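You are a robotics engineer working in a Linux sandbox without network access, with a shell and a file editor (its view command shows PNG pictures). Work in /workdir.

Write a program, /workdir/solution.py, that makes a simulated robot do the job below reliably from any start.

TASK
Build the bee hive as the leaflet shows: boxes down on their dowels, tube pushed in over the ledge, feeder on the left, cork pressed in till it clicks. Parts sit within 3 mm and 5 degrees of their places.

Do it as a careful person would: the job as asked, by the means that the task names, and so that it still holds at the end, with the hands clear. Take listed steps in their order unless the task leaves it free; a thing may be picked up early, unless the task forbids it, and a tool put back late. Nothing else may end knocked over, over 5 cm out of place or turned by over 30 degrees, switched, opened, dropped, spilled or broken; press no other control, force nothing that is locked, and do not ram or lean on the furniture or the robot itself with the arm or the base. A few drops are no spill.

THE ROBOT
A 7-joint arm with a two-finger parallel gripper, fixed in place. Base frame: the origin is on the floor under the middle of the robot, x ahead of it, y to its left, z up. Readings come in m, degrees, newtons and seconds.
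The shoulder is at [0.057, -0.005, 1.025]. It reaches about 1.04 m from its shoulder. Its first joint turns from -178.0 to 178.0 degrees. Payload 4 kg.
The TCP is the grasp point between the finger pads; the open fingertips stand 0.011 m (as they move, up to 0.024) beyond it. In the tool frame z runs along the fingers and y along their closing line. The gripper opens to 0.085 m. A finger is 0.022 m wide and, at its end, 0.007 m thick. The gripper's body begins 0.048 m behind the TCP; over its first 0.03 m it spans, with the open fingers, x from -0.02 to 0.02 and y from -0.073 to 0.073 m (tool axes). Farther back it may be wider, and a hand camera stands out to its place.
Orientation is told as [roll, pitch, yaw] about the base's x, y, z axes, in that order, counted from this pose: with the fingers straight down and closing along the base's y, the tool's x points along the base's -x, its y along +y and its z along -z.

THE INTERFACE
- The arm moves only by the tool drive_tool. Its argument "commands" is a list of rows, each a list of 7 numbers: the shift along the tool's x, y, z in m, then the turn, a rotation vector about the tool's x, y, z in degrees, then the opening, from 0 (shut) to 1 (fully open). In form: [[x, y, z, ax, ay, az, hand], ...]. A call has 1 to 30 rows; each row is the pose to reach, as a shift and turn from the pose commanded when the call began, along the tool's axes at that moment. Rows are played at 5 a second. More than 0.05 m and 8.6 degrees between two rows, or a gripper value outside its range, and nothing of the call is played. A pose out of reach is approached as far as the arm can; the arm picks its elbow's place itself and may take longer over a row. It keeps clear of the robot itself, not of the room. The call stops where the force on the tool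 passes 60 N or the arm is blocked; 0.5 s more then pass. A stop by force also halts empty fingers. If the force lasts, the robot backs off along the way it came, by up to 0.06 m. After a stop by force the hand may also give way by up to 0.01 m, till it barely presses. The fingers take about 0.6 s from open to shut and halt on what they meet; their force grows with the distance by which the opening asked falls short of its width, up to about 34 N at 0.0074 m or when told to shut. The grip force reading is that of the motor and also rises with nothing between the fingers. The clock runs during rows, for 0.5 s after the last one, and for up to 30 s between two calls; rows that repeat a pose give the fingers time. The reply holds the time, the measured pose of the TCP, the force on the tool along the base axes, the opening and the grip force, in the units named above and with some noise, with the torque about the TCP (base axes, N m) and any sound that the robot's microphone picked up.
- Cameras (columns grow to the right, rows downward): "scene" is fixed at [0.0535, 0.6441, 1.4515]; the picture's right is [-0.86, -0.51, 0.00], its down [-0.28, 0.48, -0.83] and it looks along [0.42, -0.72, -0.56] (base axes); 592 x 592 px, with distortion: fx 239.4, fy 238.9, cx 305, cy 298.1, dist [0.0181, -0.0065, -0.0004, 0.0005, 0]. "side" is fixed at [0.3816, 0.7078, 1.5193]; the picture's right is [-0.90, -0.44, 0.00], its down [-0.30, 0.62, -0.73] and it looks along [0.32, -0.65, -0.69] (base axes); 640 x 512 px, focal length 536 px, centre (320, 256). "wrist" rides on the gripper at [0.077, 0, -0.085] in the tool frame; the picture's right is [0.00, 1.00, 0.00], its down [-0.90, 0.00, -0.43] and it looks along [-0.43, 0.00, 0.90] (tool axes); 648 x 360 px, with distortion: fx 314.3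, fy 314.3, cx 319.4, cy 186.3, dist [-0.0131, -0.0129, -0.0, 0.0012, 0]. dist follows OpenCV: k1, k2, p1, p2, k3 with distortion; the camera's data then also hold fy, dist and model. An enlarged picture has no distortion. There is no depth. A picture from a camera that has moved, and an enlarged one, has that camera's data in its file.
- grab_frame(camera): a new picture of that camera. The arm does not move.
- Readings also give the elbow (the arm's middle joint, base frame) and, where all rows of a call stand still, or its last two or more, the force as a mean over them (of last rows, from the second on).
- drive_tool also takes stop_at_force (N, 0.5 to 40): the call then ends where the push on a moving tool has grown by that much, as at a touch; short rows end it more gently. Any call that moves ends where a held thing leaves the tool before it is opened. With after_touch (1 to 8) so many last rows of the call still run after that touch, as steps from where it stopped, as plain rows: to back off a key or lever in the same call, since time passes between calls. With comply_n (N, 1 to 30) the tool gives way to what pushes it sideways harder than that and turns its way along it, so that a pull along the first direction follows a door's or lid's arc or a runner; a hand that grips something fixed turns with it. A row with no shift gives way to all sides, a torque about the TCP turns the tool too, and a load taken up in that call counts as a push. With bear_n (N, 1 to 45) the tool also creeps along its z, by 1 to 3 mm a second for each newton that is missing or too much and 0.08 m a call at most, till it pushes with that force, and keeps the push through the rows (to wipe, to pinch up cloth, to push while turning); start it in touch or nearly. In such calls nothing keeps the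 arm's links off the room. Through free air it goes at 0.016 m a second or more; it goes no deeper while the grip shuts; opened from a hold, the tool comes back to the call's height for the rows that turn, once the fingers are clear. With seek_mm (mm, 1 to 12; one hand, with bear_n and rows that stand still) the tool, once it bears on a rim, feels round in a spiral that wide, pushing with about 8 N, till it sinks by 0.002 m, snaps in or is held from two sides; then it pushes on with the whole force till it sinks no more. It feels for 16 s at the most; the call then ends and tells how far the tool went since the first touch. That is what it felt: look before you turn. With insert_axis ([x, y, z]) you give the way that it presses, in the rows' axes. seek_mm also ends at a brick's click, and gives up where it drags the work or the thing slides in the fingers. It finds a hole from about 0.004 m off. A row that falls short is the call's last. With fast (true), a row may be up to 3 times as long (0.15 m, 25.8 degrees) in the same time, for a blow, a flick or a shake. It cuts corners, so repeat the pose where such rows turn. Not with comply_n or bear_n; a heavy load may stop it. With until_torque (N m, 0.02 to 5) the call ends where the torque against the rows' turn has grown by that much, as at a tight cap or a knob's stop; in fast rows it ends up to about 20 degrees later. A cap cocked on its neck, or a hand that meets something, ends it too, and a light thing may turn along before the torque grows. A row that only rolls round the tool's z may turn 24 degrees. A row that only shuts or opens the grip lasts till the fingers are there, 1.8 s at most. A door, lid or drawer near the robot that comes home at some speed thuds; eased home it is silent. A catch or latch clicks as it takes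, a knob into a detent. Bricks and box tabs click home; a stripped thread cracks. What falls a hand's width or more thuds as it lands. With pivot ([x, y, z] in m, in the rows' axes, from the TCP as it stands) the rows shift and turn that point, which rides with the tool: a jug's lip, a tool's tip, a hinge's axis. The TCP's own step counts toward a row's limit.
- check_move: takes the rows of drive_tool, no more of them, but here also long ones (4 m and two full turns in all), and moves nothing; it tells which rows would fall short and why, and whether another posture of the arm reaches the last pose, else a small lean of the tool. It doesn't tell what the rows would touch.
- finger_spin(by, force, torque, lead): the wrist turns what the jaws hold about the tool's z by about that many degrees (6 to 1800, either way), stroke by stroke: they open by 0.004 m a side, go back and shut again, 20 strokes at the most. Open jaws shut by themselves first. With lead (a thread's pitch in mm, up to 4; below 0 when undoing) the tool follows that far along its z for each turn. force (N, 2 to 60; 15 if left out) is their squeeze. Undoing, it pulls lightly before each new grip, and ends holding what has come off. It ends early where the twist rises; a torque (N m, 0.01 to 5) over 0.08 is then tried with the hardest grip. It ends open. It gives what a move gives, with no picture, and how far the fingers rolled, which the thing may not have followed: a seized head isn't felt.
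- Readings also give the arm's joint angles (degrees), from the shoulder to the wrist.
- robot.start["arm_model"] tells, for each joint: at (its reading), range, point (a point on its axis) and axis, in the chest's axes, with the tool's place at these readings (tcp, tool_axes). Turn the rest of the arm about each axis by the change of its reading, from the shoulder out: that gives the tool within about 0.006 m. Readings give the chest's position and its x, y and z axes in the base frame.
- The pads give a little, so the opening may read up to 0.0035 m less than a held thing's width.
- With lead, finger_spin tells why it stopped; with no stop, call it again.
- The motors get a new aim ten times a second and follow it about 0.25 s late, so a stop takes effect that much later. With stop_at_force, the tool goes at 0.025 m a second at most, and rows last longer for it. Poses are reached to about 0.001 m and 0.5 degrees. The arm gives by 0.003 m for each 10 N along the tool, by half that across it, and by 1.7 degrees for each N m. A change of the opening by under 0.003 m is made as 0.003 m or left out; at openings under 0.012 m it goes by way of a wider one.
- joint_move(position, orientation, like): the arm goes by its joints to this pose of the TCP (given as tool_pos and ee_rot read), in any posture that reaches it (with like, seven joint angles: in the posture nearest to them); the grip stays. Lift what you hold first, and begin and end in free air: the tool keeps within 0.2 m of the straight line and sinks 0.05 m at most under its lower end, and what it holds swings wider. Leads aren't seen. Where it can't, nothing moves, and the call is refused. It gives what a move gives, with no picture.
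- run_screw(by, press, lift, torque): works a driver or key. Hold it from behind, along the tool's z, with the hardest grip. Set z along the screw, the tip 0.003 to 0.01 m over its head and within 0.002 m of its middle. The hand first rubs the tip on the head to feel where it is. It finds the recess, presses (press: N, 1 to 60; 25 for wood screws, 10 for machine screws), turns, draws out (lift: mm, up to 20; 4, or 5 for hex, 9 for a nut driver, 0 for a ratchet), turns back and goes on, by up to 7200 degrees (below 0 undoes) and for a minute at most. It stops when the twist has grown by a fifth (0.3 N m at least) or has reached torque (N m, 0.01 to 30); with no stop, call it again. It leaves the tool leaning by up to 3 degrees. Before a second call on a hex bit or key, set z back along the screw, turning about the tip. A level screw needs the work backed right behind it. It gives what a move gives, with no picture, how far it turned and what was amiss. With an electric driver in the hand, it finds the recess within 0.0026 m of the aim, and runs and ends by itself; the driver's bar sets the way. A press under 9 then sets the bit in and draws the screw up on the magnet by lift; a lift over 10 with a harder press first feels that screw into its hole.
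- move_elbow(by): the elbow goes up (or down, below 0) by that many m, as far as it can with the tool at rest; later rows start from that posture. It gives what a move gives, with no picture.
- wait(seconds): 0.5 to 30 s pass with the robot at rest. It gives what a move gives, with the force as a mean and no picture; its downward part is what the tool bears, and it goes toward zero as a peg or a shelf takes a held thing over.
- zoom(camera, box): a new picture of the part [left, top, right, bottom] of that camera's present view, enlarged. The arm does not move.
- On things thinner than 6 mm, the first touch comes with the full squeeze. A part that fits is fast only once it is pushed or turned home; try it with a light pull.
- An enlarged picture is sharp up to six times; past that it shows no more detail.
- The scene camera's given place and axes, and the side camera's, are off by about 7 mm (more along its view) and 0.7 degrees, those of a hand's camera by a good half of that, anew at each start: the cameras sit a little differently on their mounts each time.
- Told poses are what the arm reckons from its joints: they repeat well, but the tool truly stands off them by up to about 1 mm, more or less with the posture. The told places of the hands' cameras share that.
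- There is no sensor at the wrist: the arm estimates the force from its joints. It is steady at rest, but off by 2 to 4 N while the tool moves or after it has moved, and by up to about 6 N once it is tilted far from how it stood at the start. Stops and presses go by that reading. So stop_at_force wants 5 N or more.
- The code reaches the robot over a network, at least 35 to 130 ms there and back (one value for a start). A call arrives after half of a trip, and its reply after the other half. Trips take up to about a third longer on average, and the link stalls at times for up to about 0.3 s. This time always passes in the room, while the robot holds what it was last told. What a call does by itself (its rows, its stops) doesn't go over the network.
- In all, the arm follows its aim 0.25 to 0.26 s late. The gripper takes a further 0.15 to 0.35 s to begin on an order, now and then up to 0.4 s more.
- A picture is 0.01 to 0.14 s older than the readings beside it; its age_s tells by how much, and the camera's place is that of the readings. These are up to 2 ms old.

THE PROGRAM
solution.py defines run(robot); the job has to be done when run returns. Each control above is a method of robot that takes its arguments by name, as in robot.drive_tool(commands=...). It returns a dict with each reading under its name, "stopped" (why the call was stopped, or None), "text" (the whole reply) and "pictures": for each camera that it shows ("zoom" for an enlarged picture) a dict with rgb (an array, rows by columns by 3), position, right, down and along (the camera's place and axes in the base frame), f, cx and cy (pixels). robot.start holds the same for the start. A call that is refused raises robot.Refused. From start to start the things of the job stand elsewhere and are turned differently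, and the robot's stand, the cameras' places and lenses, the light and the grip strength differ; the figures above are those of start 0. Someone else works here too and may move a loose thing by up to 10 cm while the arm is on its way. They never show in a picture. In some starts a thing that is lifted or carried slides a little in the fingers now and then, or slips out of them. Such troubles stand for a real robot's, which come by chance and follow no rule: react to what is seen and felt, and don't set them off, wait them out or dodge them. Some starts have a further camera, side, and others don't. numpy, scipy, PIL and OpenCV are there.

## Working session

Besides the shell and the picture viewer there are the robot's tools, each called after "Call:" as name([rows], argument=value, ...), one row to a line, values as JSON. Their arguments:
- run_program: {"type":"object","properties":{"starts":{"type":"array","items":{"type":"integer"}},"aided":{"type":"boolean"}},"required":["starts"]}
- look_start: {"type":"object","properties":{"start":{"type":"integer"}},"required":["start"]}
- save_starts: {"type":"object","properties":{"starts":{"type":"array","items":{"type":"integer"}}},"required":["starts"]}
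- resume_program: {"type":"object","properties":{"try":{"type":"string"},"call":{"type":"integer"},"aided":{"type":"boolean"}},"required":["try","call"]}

Start 0 reads:
time: 0.0
tool_pos: [0.3933, -0.2878, 1.0209]
ee_rot: [-0.1, 0.0, -0.1]
wrist_force: [0.0, 0.0, 0.0]
ft_torque: [0.0, 0.0, 0.0]
grip_width: 0.0851
gripper_force: 0.1
joint angles: [-32.1, 19.3, 12.5, 87.9, -4.2, 73.2, -135.0]
elbow: [0.1759, -0.079, 1.4209]
chest position: [-0.0002, 0.0001, 1.0246]
chest axes: [[1.0, -0.0002, 0.0], [0.0002, 1.0, 0.0], [0.0, 0.0, 1.0]]
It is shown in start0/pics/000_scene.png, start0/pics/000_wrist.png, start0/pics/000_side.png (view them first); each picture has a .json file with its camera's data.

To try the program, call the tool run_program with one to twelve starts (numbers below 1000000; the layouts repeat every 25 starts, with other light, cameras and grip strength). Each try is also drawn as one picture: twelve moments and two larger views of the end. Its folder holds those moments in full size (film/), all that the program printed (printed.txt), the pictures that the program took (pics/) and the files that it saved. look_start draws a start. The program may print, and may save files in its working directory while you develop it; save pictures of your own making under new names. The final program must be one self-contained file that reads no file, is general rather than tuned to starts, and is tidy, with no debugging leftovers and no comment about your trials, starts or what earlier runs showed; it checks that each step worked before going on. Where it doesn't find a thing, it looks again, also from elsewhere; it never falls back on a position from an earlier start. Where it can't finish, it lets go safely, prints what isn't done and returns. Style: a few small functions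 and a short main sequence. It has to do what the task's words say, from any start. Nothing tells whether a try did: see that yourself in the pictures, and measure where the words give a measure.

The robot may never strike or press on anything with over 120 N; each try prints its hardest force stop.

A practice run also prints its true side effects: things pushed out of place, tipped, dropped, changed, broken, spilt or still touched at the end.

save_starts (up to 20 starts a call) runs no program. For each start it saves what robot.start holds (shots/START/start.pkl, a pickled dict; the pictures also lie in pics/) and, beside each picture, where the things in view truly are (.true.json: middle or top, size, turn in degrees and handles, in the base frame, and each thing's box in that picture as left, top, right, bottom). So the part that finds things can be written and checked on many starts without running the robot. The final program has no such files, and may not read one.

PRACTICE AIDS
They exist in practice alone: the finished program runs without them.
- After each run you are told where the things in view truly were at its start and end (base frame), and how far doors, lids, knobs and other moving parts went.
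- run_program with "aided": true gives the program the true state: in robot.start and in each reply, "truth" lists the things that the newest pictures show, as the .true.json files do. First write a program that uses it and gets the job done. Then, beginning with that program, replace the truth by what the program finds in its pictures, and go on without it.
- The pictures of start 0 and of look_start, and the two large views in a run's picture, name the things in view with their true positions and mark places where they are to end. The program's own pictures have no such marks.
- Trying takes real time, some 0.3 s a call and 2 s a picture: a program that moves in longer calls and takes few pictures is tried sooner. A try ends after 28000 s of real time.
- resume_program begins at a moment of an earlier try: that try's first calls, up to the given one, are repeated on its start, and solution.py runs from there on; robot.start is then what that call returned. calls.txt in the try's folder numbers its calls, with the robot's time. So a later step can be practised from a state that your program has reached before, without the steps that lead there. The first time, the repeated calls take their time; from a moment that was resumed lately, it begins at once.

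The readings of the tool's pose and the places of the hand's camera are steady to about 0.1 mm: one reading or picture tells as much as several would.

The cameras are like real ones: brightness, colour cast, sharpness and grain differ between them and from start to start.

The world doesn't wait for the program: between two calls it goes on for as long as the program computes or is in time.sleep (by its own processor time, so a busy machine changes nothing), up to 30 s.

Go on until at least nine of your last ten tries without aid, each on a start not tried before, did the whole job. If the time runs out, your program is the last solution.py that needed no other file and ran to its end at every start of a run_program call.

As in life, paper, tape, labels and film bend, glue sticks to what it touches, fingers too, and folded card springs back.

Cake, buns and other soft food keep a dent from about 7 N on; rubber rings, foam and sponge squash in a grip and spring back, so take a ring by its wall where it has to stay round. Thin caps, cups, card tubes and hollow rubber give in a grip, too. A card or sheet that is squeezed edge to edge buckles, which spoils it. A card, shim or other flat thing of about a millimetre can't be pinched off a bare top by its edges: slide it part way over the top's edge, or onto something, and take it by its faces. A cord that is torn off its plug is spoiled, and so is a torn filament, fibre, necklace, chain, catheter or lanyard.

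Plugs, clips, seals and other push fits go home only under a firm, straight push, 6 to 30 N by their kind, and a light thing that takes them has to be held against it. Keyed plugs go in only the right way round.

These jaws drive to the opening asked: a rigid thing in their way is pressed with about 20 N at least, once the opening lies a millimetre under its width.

```bash
cd /workdir; ls -laR . | head -50; for f in start0/pics/*.json; do echo $f; cat $f; echo; done; nproc; python3 -V
```

```text
.:
total 16
drwxr-xr-x  4 agent agent 4096 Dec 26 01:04 .
drwxr-xr-x 22 root  root  4096 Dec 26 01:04 ..
drwxr-xr-x  2 agent agent 4096 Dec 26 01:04 pics
drwxr-xr-x  3 agent agent 4096 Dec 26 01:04 start0

./pics:
total 8
drwxr-xr-x 2 agent agent 4096 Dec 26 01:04 .
drwxr-xr-x 4 agent agent 4096 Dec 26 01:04 ..

./start0:
total 12
drwxr-xr-x 3 agent agent 4096 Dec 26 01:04 .
drwxr-xr-x 4 agent agent 4096 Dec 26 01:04 ..
drwxr-xr-x 2 agent agent 4096 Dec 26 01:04 pics

./start0/pics:
total 1292
drwxr-xr-x 2 agent agent   4096 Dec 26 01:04 .
drwxr-xr-x 3 agent agent   4096 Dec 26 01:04 ..
-rw-r--r-- 1 agent agent    273 Jan  1  1970 000_scene.json
-rw-r--r-- 1 agent agent 506137 Jan  1  1970 000_scene.png
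-rw-r--r-- 1 agent agent    198 Jan  1  1970 000_side.json
-rw-r--r-- 1 agent agent 496288 Jan  1  1970 000_side.png
-rw-r--r-- 1 agent agent    274 Jan  1  1970 000_wrist.json
-rw-r--r-- 1 agent agent 292280 Jan  1  1970 000_wrist.png
start0/pics/000_scene.json
{"position": [0.0535, 0.6441, 1.4515], "right": [-0.863, -0.5052, 0.0], "down": [-0.281, 0.48, -0.831], "along": [0.4198, -0.7172, -0.5562], "f": 239.4, "cx": 305.0, "cy": 298.1, "fy": 238.9, "dist": [0.0181, -0.0065, -0.0004, 0.0005, 0], "model": "radial", "age_s": 0.041}
start0/pics/000_side.json
{"position": [0.3816, 0.7078, 1.5193], "right": [-0.8995, -0.4368, 0.0], "down": [-0.3005, 0.6188, -0.7258], "along": [0.3171, -0.6529, -0.6879], "f": 536.5, "cx": 320.0, "cy": 256.0, "age_s": 0.05}
start0/pics/000_wrist.json
{"position": [0.317, -0.2881, 1.1056], "right": [0.0012, 1.0, -0.0008], "down": [0.9026, -0.0008, 0.4304], "along": [0.4304, -0.0012, -0.9026], "f": 314.3, "cx": 319.4, "cy": 186.3, "fy": 314.3, "dist": [-0.0131, -0.0129, -0.0, 0.0012, 0], "model": "radial", "age_s": 0.046}
2
Python 3.13.15
```

View /workdir/start0/pics/000_scene.png

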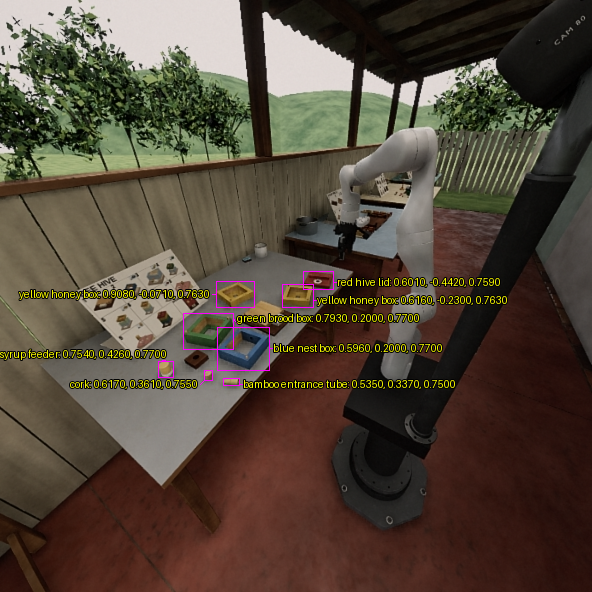

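View /workdir/start0/pics/000_wrist.png

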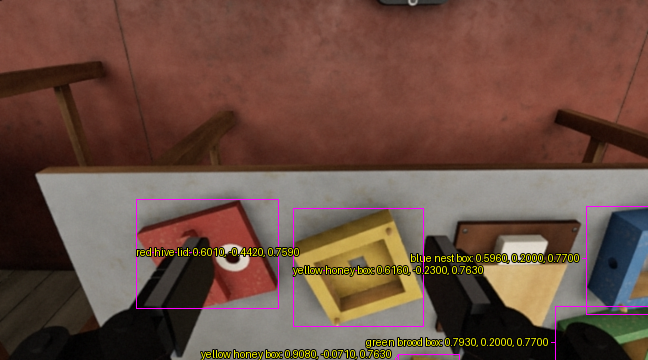

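View /workdir/start0/pics/000_side.png

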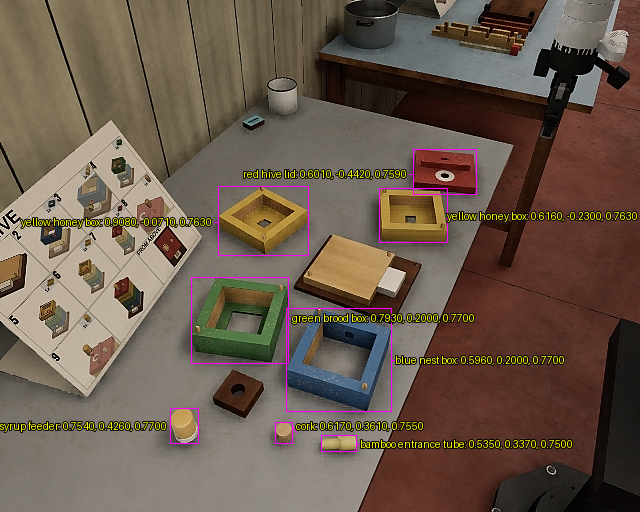

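Call:
save_starts(starts=[0,1,2,3,4,5,6,7,8,9,10,11])

```text
shots/0: start.pkl, pics/000_scene.true.json, pics/000_wrist.true.json, pics/000_side.true.json
shots/1: start.pkl, pics/000_scene.true.json, pics/000_wrist.true.json, pics/000_side.true.json
shots/2: start.pkl, pics/000_scene.true.json, pics/000_wrist.true.json, pics/000_side.true.json
shots/3: start.pkl, pics/000_scene.true.json, pics/000_wrist.true.json, pics/000_side.true.json
shots/4: start.pkl, pics/000_scene.true.json, pics/000_wrist.true.json, pics/000_side.true.json
shots/5: start.pkl, pics/000_scene.true.json, pics/000_wrist.true.json, pics/000_side.true.json
shots/6: start.pkl, pics/000_scene.true.json, pics/000_wrist.true.json, pics/000_side.true.json
shots/7: start.pkl, pics/000_scene.true.json, pics/000_wrist.true.json, pics/000_side.true.json
shots/8: start.pkl, pics/000_scene.true.json, pics/000_wrist.true.json, pics/000_side.true.json
shots/9: start.pkl, pics/000_scene.true.json, pics/000_wrist.true.json, pics/000_side.true.json
shots/10: start.pkl, pics/000_scene.true.json, pics/000_wrist.true.json, pics/000_side.true.json
shots/11: start.pkl, pics/000_scene.true.json, pics/000_wrist.true.json, pics/000_side.true.json
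```

Call:
look_start(start=1)

```text
time: 0.0
tool_pos: [0.3391, -0.3104, 1.0012]
ee_rot: [0.0, -0.2, 0.0]
wrist_force: [0.0, 0.0, 0.0]
ft_torque: [0.0, 0.0, 0.0]
grip_width: 0.0853
gripper_force: 0.2
joint angles: [-47.9, 17.2, 0.6, 94.4, -0.4, 68.3, -131.4]
elbow: [0.14, -0.096, 1.4269]
chest position: [0.0003, 0.0, 1.0247]
chest axes: [[1.0, -0.0002, 0.0], [0.0002, 1.0, 0.0], [0.0, 0.0, 1.0]]
pictures: runs/002_start1/pics/000_scene.png, runs/002_start1/pics/000_wrist.png, runs/002_start1/pics/000_side.png
```

```bash
cd /workdir; ls shots/0 shots/0/pics; cat shots/0/pics/000_side.true.json; echo; cat shots/0/pics/000_scene.true.json; python3 -c "
import pickle
d=pickle.load(open('shots/0/start.pkl','rb'))
for k,v in d.items():
    if k=='pictures':
        for c,p in v.items(): print(c,{a:(b if a!='rgb' else b.shape) for a,b in p.items()})
    else: print(k,repr(v))
"
```

```text
shots/0:
pics
start.pkl

shots/0/pics:
000_scene.json
000_scene.png
000_scene.true.json
000_side.json
000_side.png
000_side.true.json
000_wrist.json
000_wrist.png
000_wrist.true.json
{"time_s": 0.0, "things": [{"name": "blue nest box", "centre": [0.596, 0.2, 0.77], "size": [0.14, 0.14, 0.061], "yaw": 6.0, "tilt": 0, "foot_top_z": [0.74, 0.801], "box": [286, 308, 391, 411]}, {"name": "green brood box", "centre": [0.793, 0.2, 0.77], "size": [0.14, 0.14, 0.061], "yaw": 106.0, "tilt": 0, "foot_top_z": [0.74, 0.801], "box": [191, 277, 288, 363]}, {"name": "yellow honey box", "centre": [0.616, -0.23, 0.763], "size": [0.14, 0.14, 0.046], "yaw": 23.0, "tilt": 0, "foot_top_z": [0.74, 0.786], "box": [379, 188, 447, 242]}, {"name": "yellow honey box", "centre": [0.908, -0.071, 0.763], "size": [0.14, 0.14, 0.046], "yaw": -13.0, "tilt": 0, "foot_top_z": [0.74, 0.786], "box": [218, 186, 308, 255]},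 {"name": "red hive lid", "centre": [0.601, -0.442, 0.759], "size": [0.148, 0.148, 0.038], "yaw": -73.0, "tilt": 0, "foot_top_z": [0.74, 0.778], "box": [413, 149, 476, 194]}, {"name": "syrup feeder", "centre": [0.754, 0.426, 0.77], "size": [0.036, 0.036, 0.06], "yaw": -166.0, "tilt": 0, "foot_top_z": [0.74, 0.8], "box": [170, 408, 198, 443]}, {"name": "bamboo entrance tube", "centre": [0.535, 0.337, 0.75], "size": [0.022, 0.052, 0.022], "yaw": -60.0, "tilt": 15, "foot_top_z": [0.737, 0.764], "box": [321, 435, 356, 451]}, {"name": "cork", "centre": [0.617, 0.361, 0.755], "size": [0.025, 0.025, 0.03], "yaw": -57.0, "tilt": 0, "foot_top_z": [0.74, 0.77], "box": [275, 422, 292, 443]}]}
{"time_s": 0.0, "things": [{"name": "blue nest box", "centre": [0.596, 0.2, 0.77], "size": [0.14, 0.14, 0.061], "yaw": 6.0, "tilt": 0, "foot_top_z": [0.74, 0.801], "box": [217, 327, 269, 370]}, {"name": "green brood box", "centre": [0.793, 0.2, 0.77], "size": [0.14, 0.14, 0.061], "yaw": 106.0, "tilt": 0, "foot_top_z": [0.74, 0.801], "box": [183, 313, 233, 349]}, {"name": "yellow honey box", "centre": [0.616, -0.23, 0.763], "size": [0.14, 0.14, 0.046], "yaw": 23.0, "tilt": 0, "foot_top_z": [0.74, 0.786], "box": [282, 284, 313, 307]}, {"name": "yellow honey box", "centre": [0.908, -0.071, 0.763], "size": [0.14, 0.14, 0.046], "yaw": -13.0, "tilt": 0, "foot_top_z": [0.74, 0.786], "box": [216, 281, 254, 307]}, {"name": "red hive lid", "centre": [0.601, -0.442, 0.759], "size": [0.148, 0.148, 0.038], "yaw": -73.0, "tilt": 0, "foot_top_z": [0.74, 0.778], "box": [303, 271, 333, 289]}, {"name": "syrup feeder", "centre": [0.754, 0.426, 0.77], "size": [0.036, 0.036, 0.06], "yaw": -166.0, "tilt": 0, "foot_top_z": [0.74, 0.8], "box": [158, 361, 173, 377]}, {"name": "bamboo entrance tube", "centre": [0.535,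 0.337, 0.75], "size": [0.022, 0.052, 0.022], "yaw": -60.0, "tilt": 15, "foot_top_z": [0.737, 0.764], "box": [223, 378, 239, 385]}, {"name": "cork", "centre": [0.617, 0.361, 0.755], "size": [0.025, 0.025, 0.03], "yaw": -57.0, "tilt": 0, "foot_top_z": [0.74, 0.77], "box": [204, 370, 212, 380]}]}stopped None
text 'time: 0.0\ntool_pos: [0.3933, -0.2878, 1.0209]\nee_rot: [-0.1, 0.0, -0.1]\nwrist_force: [0.0, 0.0, 0.0]\nft_torque: [0.0, 0.0, 0.0]\ngrip_width: 0.0851\ngripper_force: 0.1\njoint angles: [-32.1, 19.3, 12.5, 87.9, -4.2, 73.2, -135.0]\nelbow: [0.1759, -0.079, 1.4209]\nchest position: [-0.0002, 0.0001, 1.0246]\nchest axes: [[1.0, -0.0002, 0.0], [0.0002, 1.0, 0.0], [0.0, 0.0, 1.0]]'
time 0.0
tool_pos [0.3933, -0.2878, 1.0209]
ee_rot [-0.1, 0.0, -0.1]
wrist_force [0.0, 0.0, 0.0]
ft_torque [0.0, 0.0, 0.0]
grip_width 0.0851
gripper_force 0.1
joint angles [-32.1, 19.3, 12.5, 87.9, -4.2, 73.2, -135.0]
elbow [0.1759, -0.079, 1.4209]
chest position [-0.0002, 0.0001, 1.0246]
chest axes [[1.0, -0.0002, 0.0], [0.0002, 1.0, 0.0], [0.0, 0.0, 1.0]]
scene {'position': array([0.0535, 0.6441, 1.4515]), 'right': array([-0.863 , -0.5052,  0.    ]), 'down': array([-0.281,  0.48 , -0.831]), 'along': array([ 0.4198, -0.7172, -0.5562]), 'f': 239.4, 'cx': 305.0, 'cy': 298.1, 'fy': 238.9, 'dist': array([ 0.0181, -0.0065, -0.0004,  0.0005,  0.    ]), 'model': 'radial', 'age_s': 0.041, 'rgb': (592, 592, 3)}
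wrist {'position': array([ 0.317 , -0.2881,  1.1056]), 'right': array([ 1.2e-03,  1.0e+00, -8.0e-04]), 'down': array([ 9.026e-01, -8.000e-04,  4.304e-01]), 'along': array([ 0.4304, -0.0012, -0.9026]), 'f': 314.3, 'cx': 319.4, 'cy': 186.3, 'fy': 314.3, 'dist': array([-0.0131, -0.0129, -0.    ,  0.0012,  0.    ]), 'model': 'radial', 'age_s': 0.046, 'rgb': (360, 648, 3)}
side {'position': array([0.3816, 0.7078, 1.5193]), 'right': array([-0.8995, -0.4368,  0.    ]), 'down': array([-0.3005,  0.6188, -0.7258]), 'along': array([ 0.3171, -0.6529, -0.6879]), 'f': 536.5, 'cx': 320.0, 'cy': 256.0, 'age_s': 0.05, 'rgb': (512, 640, 3)}
arm_model {'at': [-32.08, 19.32, 12.46, 87.91, -4.25, 73.19, -134.97], 'range': [[-175.0, 175.0], [-126.0, 126.0], [-175.0, 175.0], [2.0, 145.0], [-175.0, 175.0], [-117.0, 117.0], [-175.0, 175.0]], 'point': [[0.06, 0.0, -0.1284], [0.0571, -0.0046, 0.0], [0.1127, -0.0469, 0.1985], [0.1761, -0.0793, 0.3966], [0.3214, -0.2161, 0.336], [0.3931, -0.2878, 0.3055], [0.3933, -0.2878, 0.138]], 'axis': [[0.0, 0.0, 1.0], [0.5311, 0.8473, 0.0], [-0.2803, 0.1757, -0.9437], [0.6912, 0.7192, -0.0714], [-0.6759, 0.6782, 0.2884], [0.7082, 0.706, -0.0005], [-0.0002, 0.0009, 1.0]], 'slides': [False, False, False, False, False, False, False], 'tcp': [0.3933, -0.288, -0.004], 'tool_axes': [[-1.0, 0.0011, -0.0002], [0.0011, 1.0, -0.0009], [0.0002, -0.0009, -1.0]]}
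```

View /workdir/runs/002_start1/pics/000_side.png

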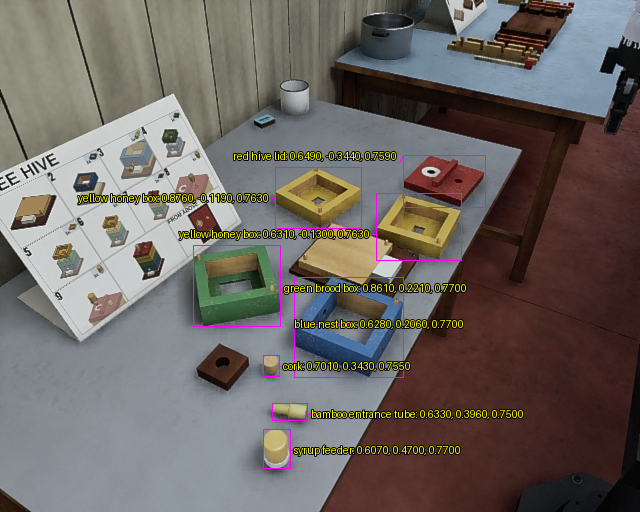

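View /workdir/runs/002_start1/pics/000_scene.png

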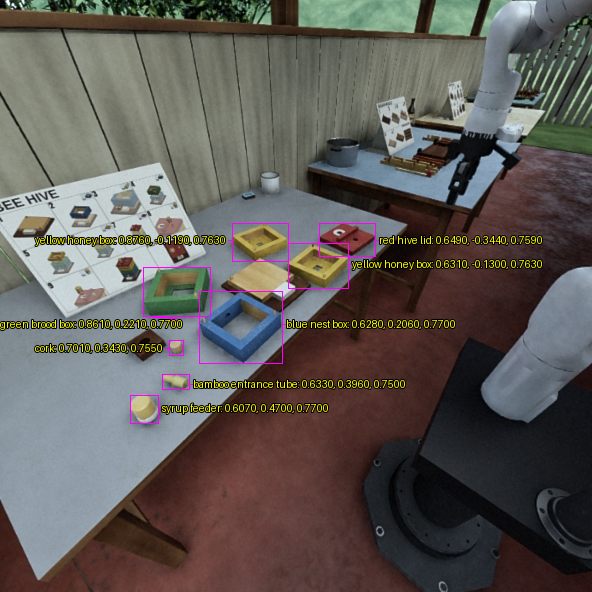

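Call:
save_starts(starts=[12,13,14,15,16,17,18,19,20,21,22,23,24])

```text
shots/12: start.pkl, pics/000_scene.true.json, pics/000_wrist.true.json, pics/000_side.true.json
shots/13: start.pkl, pics/000_scene.true.json, pics/000_wrist.true.json, pics/000_side.true.json
shots/14: start.pkl, pics/000_scene.true.json, pics/000_wrist.true.json, pics/000_side.true.json
shots/15: start.pkl, pics/000_scene.true.json, pics/000_wrist.true.json, pics/000_side.true.json
shots/16: start.pkl, pics/000_scene.true.json, pics/000_wrist.true.json, pics/000_side.true.json
shots/17: start.pkl, pics/000_scene.true.json, pics/000_wrist.true.json, pics/000_side.true.json
shots/18: start.pkl, pics/000_scene.true.json, pics/000_wrist.true.json, pics/000_side.true.json
shots/19: start.pkl, pics/000_scene.true.json, pics/000_wrist.true.json, pics/000_side.true.json
shots/20: start.pkl, pics/000_scene.true.json, pics/000_wrist.true.json, pics/000_side.true.json
shots/21: start.pkl, pics/000_scene.true.json, pics/000_wrist.true.json, pics/000_side.true.json
shots/22: start.pkl, pics/000_scene.true.json, pics/000_wrist.true.json, pics/000_side.true.json
shots/23: start.pkl, pics/000_scene.true.json, pics/000_wrist.true.json, pics/000_side.true.json
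shots/24: start.pkl, pics/000_scene.true.json, pics/000_wrist.true.json, pics/000_side.true.json
```

```bash
cd /workdir; mkdir -p tmp; cat > tmp/mont.py <<'E'
import pickle, json, numpy as np, cv2
ims=[]
for s in range(25):
    d=pickle.load(open(f'shots/{s}/start.pkl','rb'))
    print(s, list(d['pictures']), d['tool_pos'], d['ee_rot'], d['joint angles'], d['chest position'], d['arm_model']['point'][1], np.round(d['pictures']['scene']['position'],2), d['pictures']['scene']['f'], d['pictures']['scene']['rgb'].shape, d['pictures']['wrist']['f'],d['pictures']['wrist']['rgb'].shape)
    im=d['pictures']['side']['rgb'].copy()
    cv2.putText(im,str(s),(10,40),0,1.2,(255,0,0),3)
    ims.append(im)
for k in range(0,25,9):
    sub=ims[k:k+9]
    while len(sub)<9: sub.append(np.zeros_like(ims[0]))
    m=np.vstack([np.hstack(sub[i*3:i*3+3]) for i in range(3)])
    cv2.imwrite(f'tmp/side{k}.png',m[...,::-1])
for s in range(25):
    t=json.load(open(f'shots/{s}/pics/000_scene.true.json'))['things']
    print(s,' | '.join(f"{x['name'].split()[0]} {x['centre'][0]:.2f},{x['centre'][1]:.2f},{x['foot_top_z'][0]:.3f} {x['yaw']:.0f}/{x['tilt']}" for x in t))
E
python3 tmp/mont.py
```

```text
0 ['scene', 'wrist', 'side'] [0.3933, -0.2878, 1.0209] [-0.1, 0.0, -0.1] [-32.1, 19.3, 12.5, 87.9, -4.2, 73.2, -135.0] [-0.0002, 0.0001, 1.0246] [0.0571, -0.0046, 0.0] [0.05 0.64 1.45] 239.4 (592, 592, 3) 314.3 (360, 648, 3)
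1 ['scene', 'wrist', 'side'] [0.3391, -0.3104, 1.0012] [0.0, -0.2, 0.0] [-47.9, 17.2, 0.6, 94.4, -0.4, 68.3, -131.4] [0.0003, 0.0, 1.0247] [0.056, -0.0036, 0.0] [0.22 0.5  1.29] 283.6 (592, 592, 3) 314.3 (360, 648, 3)
2 ['scene', 'wrist', 'side'] [0.3451, 0.304, 1.0204] [0.0, 0.0, 0.0] [44.5, 16.4, -2.8, 91.9, 0.9, 71.7, 132.5] [0.0, 0.0001, 1.0249] [0.0638, -0.0038, 0.0] [0.4  0.65 1.45] 293.8 (592, 592, 3) 314.3 (360, 648, 3)
3 ['scene', 'wrist', 'side'] [0.4484, 0.1014, 1.0672] [0.0, 0.0, 0.0] [-29.6, 24.5, -66.0, 86.6, 22.4, 83.4, 143.0] [0.0001, 0.0001, 1.0248] [0.0573, -0.0047, 0.0] [ 0.06 -0.5   1.45] 237.1 (592, 592, 3) 314.3 (360, 648, 3)
4 ['scene', 'wrist', 'side'] [0.4434, -0.1177, 1.096] [0.0, 0.0, 0.0] [11.2, 13.1, 37.0, 84.5, -7.9, 85.0, -154.1] [0.0, -0.0, 1.0247] [0.061, -0.0053, 0.0] [0.22 0.65 1.45] 261.4 (592, 592, 3) 314.3 (360, 648, 3)
5 ['scene', 'wrist', 'side'] [0.4359, -0.3233, 0.9965] [0.0, 0.1, -0.1] [-31.0, 27.8, 15.8, 79.7, -7.5, 73.6, -132.9] [0.0001, -0.0001, 1.0247] [0.0572, -0.0046, 0.0] [0.22 0.5  1.45] 275.8 (592, 592, 3) 314.3 (360, 648, 3)
6 ['scene', 'wrist', 'side'] [0.4452, 0.1723, 0.9933] [0.0, 0.0, 0.0] [-4.0, 23.1, -39.7, 93.4, 15.6, 69.1, 141.0] [-0.0001, 0.0001, 1.0248] [0.0596, -0.0054, 0.0] [ 0.22 -0.65  1.45] 248.9 (592, 592, 3) 314.3 (360, 648, 3)
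7 ['scene', 'wrist', 'side'] [0.5266, -0.0041, 1.0356] [0.0, 0.0, 0.1] [-37.3, 37.4, -68.3, 78.8, 34.5, 86.2, 151.4] [0.0001, -0.0001, 1.0249] [0.0567, -0.0043, 0.0] [0.06 0.65 1.45] 244.4 (592, 592, 3) 314.3 (360, 648, 3)
8 ['scene', 'wrist', 'side'] [0.3057, 0.3433, 1.0935] [0.0, 0.0, 0.0] [53.1, 15.1, -1.6, 80.0, 0.4, 84.9, 125.4] [0.0, 0.0001, 1.0248] [0.0643, -0.0032, 0.0] [0.4  0.5  1.29] 268.6 (592, 592, 3) 314.3 (360, 648, 3)
9 ['scene', 'wrist', 'side'] [0.424, -0.0473, 1.0699] [0.0, 0.0, 0.0] [-133.6, -40.6, -75.5, 91.9, -39.5, 97.9, -124.1] [-0.0, -0.0001, 1.0248] [0.0561, 0.0037, 0.0] [0.4  0.5  1.45] 246.2 (592, 592, 3) 314.3 (360, 648, 3)
10 ['scene', 'wrist', 'side'] [0.4224, 0.1656, 1.0711] [0.0, -0.1, 0.0] [-10.0, 17.5, -46.8, 86.9, 12.9, 81.1, 142.5] [-0.0, 0.0001, 1.0248] [0.0591, -0.0053, 0.0] [ 0.22 -0.65  1.45] 254.0 (592, 592, 3) 314.3 (360, 648, 3)
11 ['scene', 'wrist', 'side'] [0.4596, 0.0192, 1.0411] [0.0, -0.1, 0.0] [-41.0, 24.7, -63.9, 90.7, 22.5, 78.7, 154.6] [-0.0001, -0.0002, 1.0247] [0.0565, -0.0041, 0.0] [0.06 0.5  1.45] 257.9 (592, 592, 3) 314.3 (360, 648, 3)
12 ['scene', 'wrist', 'side'] [0.4949, -0.0112, 1.0705] [0.0, -0.1, -0.1] [130.4, -41.7, 88.8, 83.1, 42.0, 95.8, 143.2] [0.0001, -0.0001, 1.0247] [0.0641, 0.0035, 0.0] [0.06 0.65 1.29] 239.5 (592, 592, 3) 314.3 (360, 648, 3)
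13 ['scene', 'wrist', 'side'] [0.4896, -0.1582, 1.0757] [0.0, -0.1, 0.0] [4.1, 22.1, 37.6, 77.2, -13.3, 85.0, -147.5] [-0.0001, 0.0001, 1.0247] [0.0604, -0.0054, 0.0] [0.05 0.5  1.45] 269.2 (592, 592, 3) 314.3 (360, 648, 3)
14 ['scene', 'wrist', 'side'] [0.455, 0.0656, 1.0516] [0.0, 0.0, 0.0] [-34.4, 24.4, -64.4, 89.1, 22.2, 80.6, 148.3] [0.0001, -0.0001, 1.0247] [0.057, -0.0044, 0.0] [0.06 0.5  1.29] 257.4 (592, 592, 3) 314.3 (360, 648, 3)
15 ['scene', 'wrist', 'side'] [0.4585, 0.0404, 1.0526] [0.0, 0.0, -0.1] [-37.4, 23.8, -63.1, 89.0, 21.4, 80.5, 152.7] [-0.0002, -0.0, 1.0249] [0.0567, -0.0043, 0.0] [0.05 0.65 1.45] 269.0 (592, 592, 3) 314.3 (360, 648, 3)
16 ['scene', 'wrist', 'side'] [0.4589, 0.2583, 1.0507] [0.0, 0.0, -0.1] [21.9, 24.3, -17.3, 75.8, 7.1, 81.0, 141.1] [-0.0001, 0.0001, 1.0249] [0.062, -0.005, 0.0] [ 0.22 -0.5   1.45] 285.9 (592, 592, 3) 314.3 (360, 648, 3)
17 ['scene', 'wrist', 'side'] [0.3459, -0.3031, 1.0553] [0.0, 0.0, 0.0] [-46.0, 15.0, 1.1, 87.2, -0.3, 77.8, -132.8] [-0.0001, 0.0001, 1.025] [0.0561, -0.0037, 0.0] [ 0.4  -0.5   1.45] 239.9 (592, 592, 3) 314.3 (360, 648, 3)
18 ['scene', 'wrist', 'side'] [0.4974, -0.2195, 1.0397] [0.0, -0.1, 0.1] [-3.4, 27.9, 39.0, 76.0, -17.4, 82.0, -138.5] [0.0, 0.0001, 1.0247] [0.0597, -0.0054, 0.0] [0.4  0.5  1.29] 240.7 (592, 592, 3) 314.3 (360, 648, 3)
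19 ['scene', 'wrist', 'side'] [0.4594, -0.0067, 1.0705] [0.0, 0.0, 0.0] [126.1, -43.4, 79.7, 89.5, 43.0, 97.4, 136.8] [-0.0, 0.0, 1.025] [0.0643, 0.0032, 0.0] [0.4  0.5  1.45] 235.7 (592, 592, 3) 314.3 (360, 648, 3)
20 ['scene', 'wrist', 'side'] [0.4872, -0.188, 1.0377] [0.0, 0.1, 0.0] [1.7, 24.9, 39.9, 81.0, -15.9, 79.8, -141.6] [-0.0001, -0.0001, 1.0248] [0.0602, -0.0054, 0.0] [0.4  0.64 1.29] 295.1 (592, 592, 3) 314.3 (360, 648, 3)
21 ['scene', 'wrist', 'side'] [0.4018, -0.2805, 1.0299] [-0.1, 0.0, 0.3] [-30.3, 19.2, 13.0, 86.3, -4.3, 74.9, -136.0] [0.0, 0.0001, 1.0248] [0.0573, -0.0046, 0.0] [0.05 0.5  1.45] 255.4 (592, 592, 3) 314.3 (360, 648, 3)
22 ['scene', 'wrist', 'side'] [0.4013, 0.2491, 1.0972] [0.0, 0.1, -0.1] [29.5, 15.5, -8.8, 79.2, 2.3, 85.6, 141.7] [-0.0002, -0.0002, 1.0249] [0.0626, -0.0047, 0.0] [0.4  0.65 1.45] 255.4 (592, 592, 3) 314.3 (360, 648, 3)
23 ['scene', 'wrist', 'side'] [0.3554, 0.296, 1.0414] [0.0, 0.0, 0.1] [39.1, 16.1, -7.7, 88.6, 2.2, 75.5, 133.0] [0.0, -0.0001, 1.0245] [0.0634, -0.0042, 0.0] [0.4  0.5  1.29] 290.2 (592, 592, 3) 314.3 (360, 648, 3)
24 ['scene', 'wrist', 'side'] [0.3945, 0.2378, 1.1008] [0.1, -0.1, -0.2] [18.3, 14.7, -22.9, 80.6, 5.6, 85.7, 139.0] [0.0, 0.0001, 1.0249] [0.0617, -0.0051, 0.0] [ 0.06 -0.5   1.45] 284.5 (592, 592, 3) 314.3 (360, 648, 3)
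0 blue 0.60,0.20,0.740 6/0 | green 0.79,0.20,0.740 106/0 | yellow 0.62,-0.23,0.740 23/0 | yellow 0.91,-0.07,0.740 -13/0 | red 0.60,-0.44,0.740 -73/0 | syrup 0.75,0.43,0.740 -166/0 | bamboo 0.54,0.34,0.737 -60/15 | cork 0.62,0.36,0.740 -57/0
1 blue 0.63,0.21,0.740 92/0 | green 0.86,0.22,0.740 -136/0 | yellow 0.63,-0.13,0.740 2/0 | yellow 0.88,-0.12,0.740 -12/0 | red 0.65,-0.34,0.740 175/0 | syrup 0.61,0.47,0.740 48/0 | bamboo 0.63,0.40,0.737 -71/15 | cork 0.70,0.34,0.740 -133/0
2 blue 0.52,0.22,0.740 -92/0 | green 0.71,0.21,0.740 -86/0 | yellow 0.53,-0.20,0.740 -83/0 | yellow 0.80,-0.17,0.740 -140/0 | red 0.60,-0.38,0.740 -178/0 | syrup 0.78,0.34,0.740 57/0 | bamboo 0.56,0.34,0.737 -105/15 | cork 0.65,0.45,0.740 -118/0 | feeder 0.67,0.33,0.740 -90/0
3 blue 0.56,0.24,0.740 111/0 | green 0.79,0.24,0.740 18/0 | yellow 0.57,-0.14,0.740 -1/0 | yellow 0.81,-0.14,0.740 26/0 | red 0.64,-0.42,0.740 -59/0 | syrup 0.64,0.45,0.740 56/0 | bamboo 0.54,0.39,0.737 -70/15 | cork 0.61,0.37,0.740 -81/0
4 blue 0.58,0.27,0.740 5/0 | green 0.77,0.28,0.740 -81/0 | yellow 0.61,-0.10,0.740 -83/0 | yellow 0.84,-0.14,0.740 -9/0 | red 0.64,-0.32,0.740 -159/0 | syrup 0.73,0.53,0.740 -104/0 | bamboo 0.56,0.46,0.737 -117/15 | cork 0.56,0.40,0.740 39/0
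5 blue 0.52,0.25,0.740 104/0 | green 0.70,0.26,0.740 -81/0 | yellow 0.54,-0.15,0.740 -73/0 | yellow 0.83,0.01,0.740 75/0 | red 0.59,-0.37,0.740 93/0 | syrup 0.67,0.38,0.746 -90/0 | bamboo 0.52,0.37,0.737 -122/15 | cork 0.70,0.45,0.740 -63/0
6 blue 0.47,0.23,0.740 -77/0 | green 0.70,0.23,0.740 -87/0 | yellow 0.48,-0.16,0.740 102/0 | yellow 0.71,-0.12,0.740 -16/0 | red 0.63,-0.37,0.740 156/0 | syrup 0.50,0.50,0.740 -176/0 | bamboo 0.52,0.42,0.737 -97/15 | cork 0.46,0.39,0.740 -101/0 | feeder 0.62,0.38,0.740 -90/0
7 blue 0.47,0.31,0.740 -114/0 | green 0.66,0.27,0.740 -97/0 | yellow 0.51,-0.14,0.740 -81/0 | yellow 0.79,-0.03,0.740 -106/0 | red 0.50,-0.38,0.740 47/0 | syrup 0.63,0.50,0.740 64/0 | bamboo 0.43,0.46,0.737 -102/15 | cork 0.53,0.44,0.740 163/0
8 blue 0.52,0.32,0.740 -84/0 | green 0.77,0.27,0.740 45/0 | yellow 0.57,-0.12,0.740 77/0 | yellow 0.85,0.03,0.740 71/0 | red 0.70,-0.33,0.740 48/0 | syrup 0.75,0.48,0.740 -60/0 | bamboo 0.52,0.43,0.737 -93/15 | cork 0.48,0.53,0.740 78/0
9 blue 0.46,0.31,0.740 -1/0 | green 0.67,0.26,0.740 -104/0 | yellow 0.54,-0.17,0.740 -92/0 | yellow 0.78,-0.03,0.740 -129/0 | red 0.57,-0.40,0.740 134/0 | syrup 0.70,0.40,0.734 -151/92 | bamboo 0.43,0.46,0.737 -80/15 | cork 0.53,0.46,0.740 111/0
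10 blue 0.53,0.32,0.740 82/0 | green 0.71,0.35,0.740 -90/0 | yellow 0.56,-0.07,0.740 -163/0 | yellow 0.77,0.02,0.740 159/0 | red 0.66,-0.36,0.740 -38/0 | syrup 0.72,0.56,0.740 12/0 | bamboo 0.48,0.46,0.737 -104/15 | cork 0.61,0.52,0.740 -102/0
11 blue 0.53,0.26,0.740 -91/0 | green 0.79,0.19,0.740 -65/0 | yellow 0.54,-0.18,0.740 -176/0 | yellow 0.86,-0.12,0.740 119/0 | red 0.59,-0.40,0.740 -94/0 | syrup 0.64,0.32,0.740 104/0 | bamboo 0.54,0.36,0.737 -85/15 | cork 0.63,0.47,0.740 157/0
12 blue 0.49,0.33,0.740 -102/0 | green 0.74,0.27,0.740 139/0 | yellow 0.53,-0.12,0.740 -95/0 | yellow 0.74,0.05,0.740 157/0 | red 0.67,-0.29,0.740 96/0 | syrup 0.70,0.48,0.740 170/0 | bamboo 0.53,0.53,0.737 -69/15 | cork 0.46,0.45,0.740 -111/0
13 blue 0.49,0.13,0.740 -87/0 | green 0.68,0.12,0.740 79/0 | yellow 0.51,-0.27,0.740 -28/0 | yellow 0.77,-0.19,0.740 -83/0 | red 0.62,-0.49,0.740 -121/0 | syrup 0.56,0.39,0.740 96/0 | bamboo 0.45,0.29,0.737 -72/15 | cork 0.51,0.30,0.740 -155/0
14 blue 0.47,0.22,0.740 -91/0 | green 0.75,0.13,0.740 -93/0 | yellow 0.46,-0.20,0.740 -93/0 | yellow 0.69,-0.16,0.740 178/0 | red 0.63,-0.44,0.740 98/0 | syrup 0.54,0.36,0.740 -3/0 | bamboo 0.48,0.43,0.737 -120/15 | cork 0.61,0.50,0.740 152/0
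15 blue 0.53,0.23,0.740 -100/0 | green 0.71,0.24,0.740 -81/0 | yellow 0.53,-0.17,0.740 39/0 | yellow 0.78,-0.14,0.740 20/0 | red 0.59,-0.41,0.740 170/0 | syrup 0.72,0.48,0.740 -47/0 | bamboo 0.53,0.37,0.737 -96/15 | cork 0.59,0.42,0.740 -93/0
16 blue 0.48,0.24,0.740 175/0 | green 0.73,0.20,0.740 -166/0 | yellow 0.50,-0.15,0.740 -8/0 | yellow 0.70,-0.12,0.740 20/0 | red 0.56,-0.37,0.740 138/0 | syrup 0.61,0.46,0.740 -132/0 | bamboo 0.44,0.42,0.737 -111/15 | cork 0.54,0.41,0.740 -155/0 | feeder 0.62,0.38,0.740 -90/0
17 blue 0.52,0.15,0.740 -80/0 | green 0.69,0.15,0.740 179/0 | yellow 0.55,-0.24,0.740 170/0 | yellow 0.80,-0.22,0.740 123/0 | red 0.63,-0.53,0.740 149/0 | syrup 0.60,0.39,0.740 -28/0 | bamboo 0.50,0.31,0.737 -64/15 | cork 0.58,0.29,0.740 -147/0
18 blue 0.52,0.27,0.740 -94/0 | green 0.72,0.29,0.740 -101/0 | yellow 0.57,-0.11,0.740 -80/0 | yellow 0.86,-0.04,0.740 -61/0 | red 0.60,-0.31,0.740 77/0 | syrup 0.76,0.44,0.740 44/0 | bamboo 0.52,0.48,0.737 -73/15 | cork 0.60,0.39,0.740 -99/0
19 blue 0.60,0.26,0.740 93/0 | green 0.80,0.22,0.740 114/0 | yellow 0.59,-0.17,0.740 -98/0 | yellow 0.80,-0.18,0.740 -73/0 | red 0.66,-0.40,0.740 11/0 | syrup 0.78,0.47,0.740 167/0 | bamboo 0.54,0.40,0.737 -80/15 | cork 0.60,0.42,0.740 -155/0
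20 blue 0.60,0.29,0.740 -89/0 | green 0.79,0.29,0.740 168/0 | yellow 0.58,-0.12,0.740 -101/0 | yellow 0.91,-0.06,0.740 66/0 | red 0.61,-0.34,0.740 -84/0 | syrup 0.63,0.46,0.735 89/92 | bamboo 0.53,0.46,0.737 -109/15 | cork 0.59,0.41,0.740 -14/0
21 blue 0.47,0.20,0.740 -85/0 | green 0.71,0.15,0.740 46/0 | yellow 0.51,-0.20,0.740 -72/0 | yellow 0.79,-0.14,0.740 -45/0 | red 0.56,-0.42,0.740 88/0 | syrup 0.53,0.32,0.740 105/0 | bamboo 0.43,0.37,0.737 -71/15 | cork 0.61,0.47,0.740 100/0
22 blue 0.53,0.32,0.740 -92/0 | green 0.72,0.32,0.740 -93/0 | yellow 0.56,-0.06,0.740 -97/0 | yellow 0.81,-0.05,0.740 -134/0 | red 0.68,-0.27,0.740 -72/0 | syrup 0.76,0.47,0.740 32/0 | bamboo 0.51,0.43,0.737 -90/15 | cork 0.55,0.51,0.740 -41/0
23 blue 0.55,0.29,0.740 -87/0 | green 0.74,0.30,0.740 96/0 | yellow 0.58,-0.09,0.740 139/0 | yellow 0.87,-0.07,0.740 29/0 | red 0.65,-0.32,0.740 -27/0 | syrup 0.66,0.54,0.740 76/0 | bamboo 0.56,0.48,0.737 -101/15 | cork 0.57,0.41,0.740 11/0
24 blue 0.63,0.20,0.740 -8/0 | green 0.80,0.19,0.740 -179/0 | yellow 0.63,-0.20,0.740 -104/0 | yellow 0.89,-0.13,0.740 -80/0 | red 0.63,-0.43,0.740 -53/0 | syrup 0.81,0.35,0.740 151/0 | bamboo 0.55,0.33,0.737 -92/15 | cork 0.61,0.34,0.740 45/0
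```

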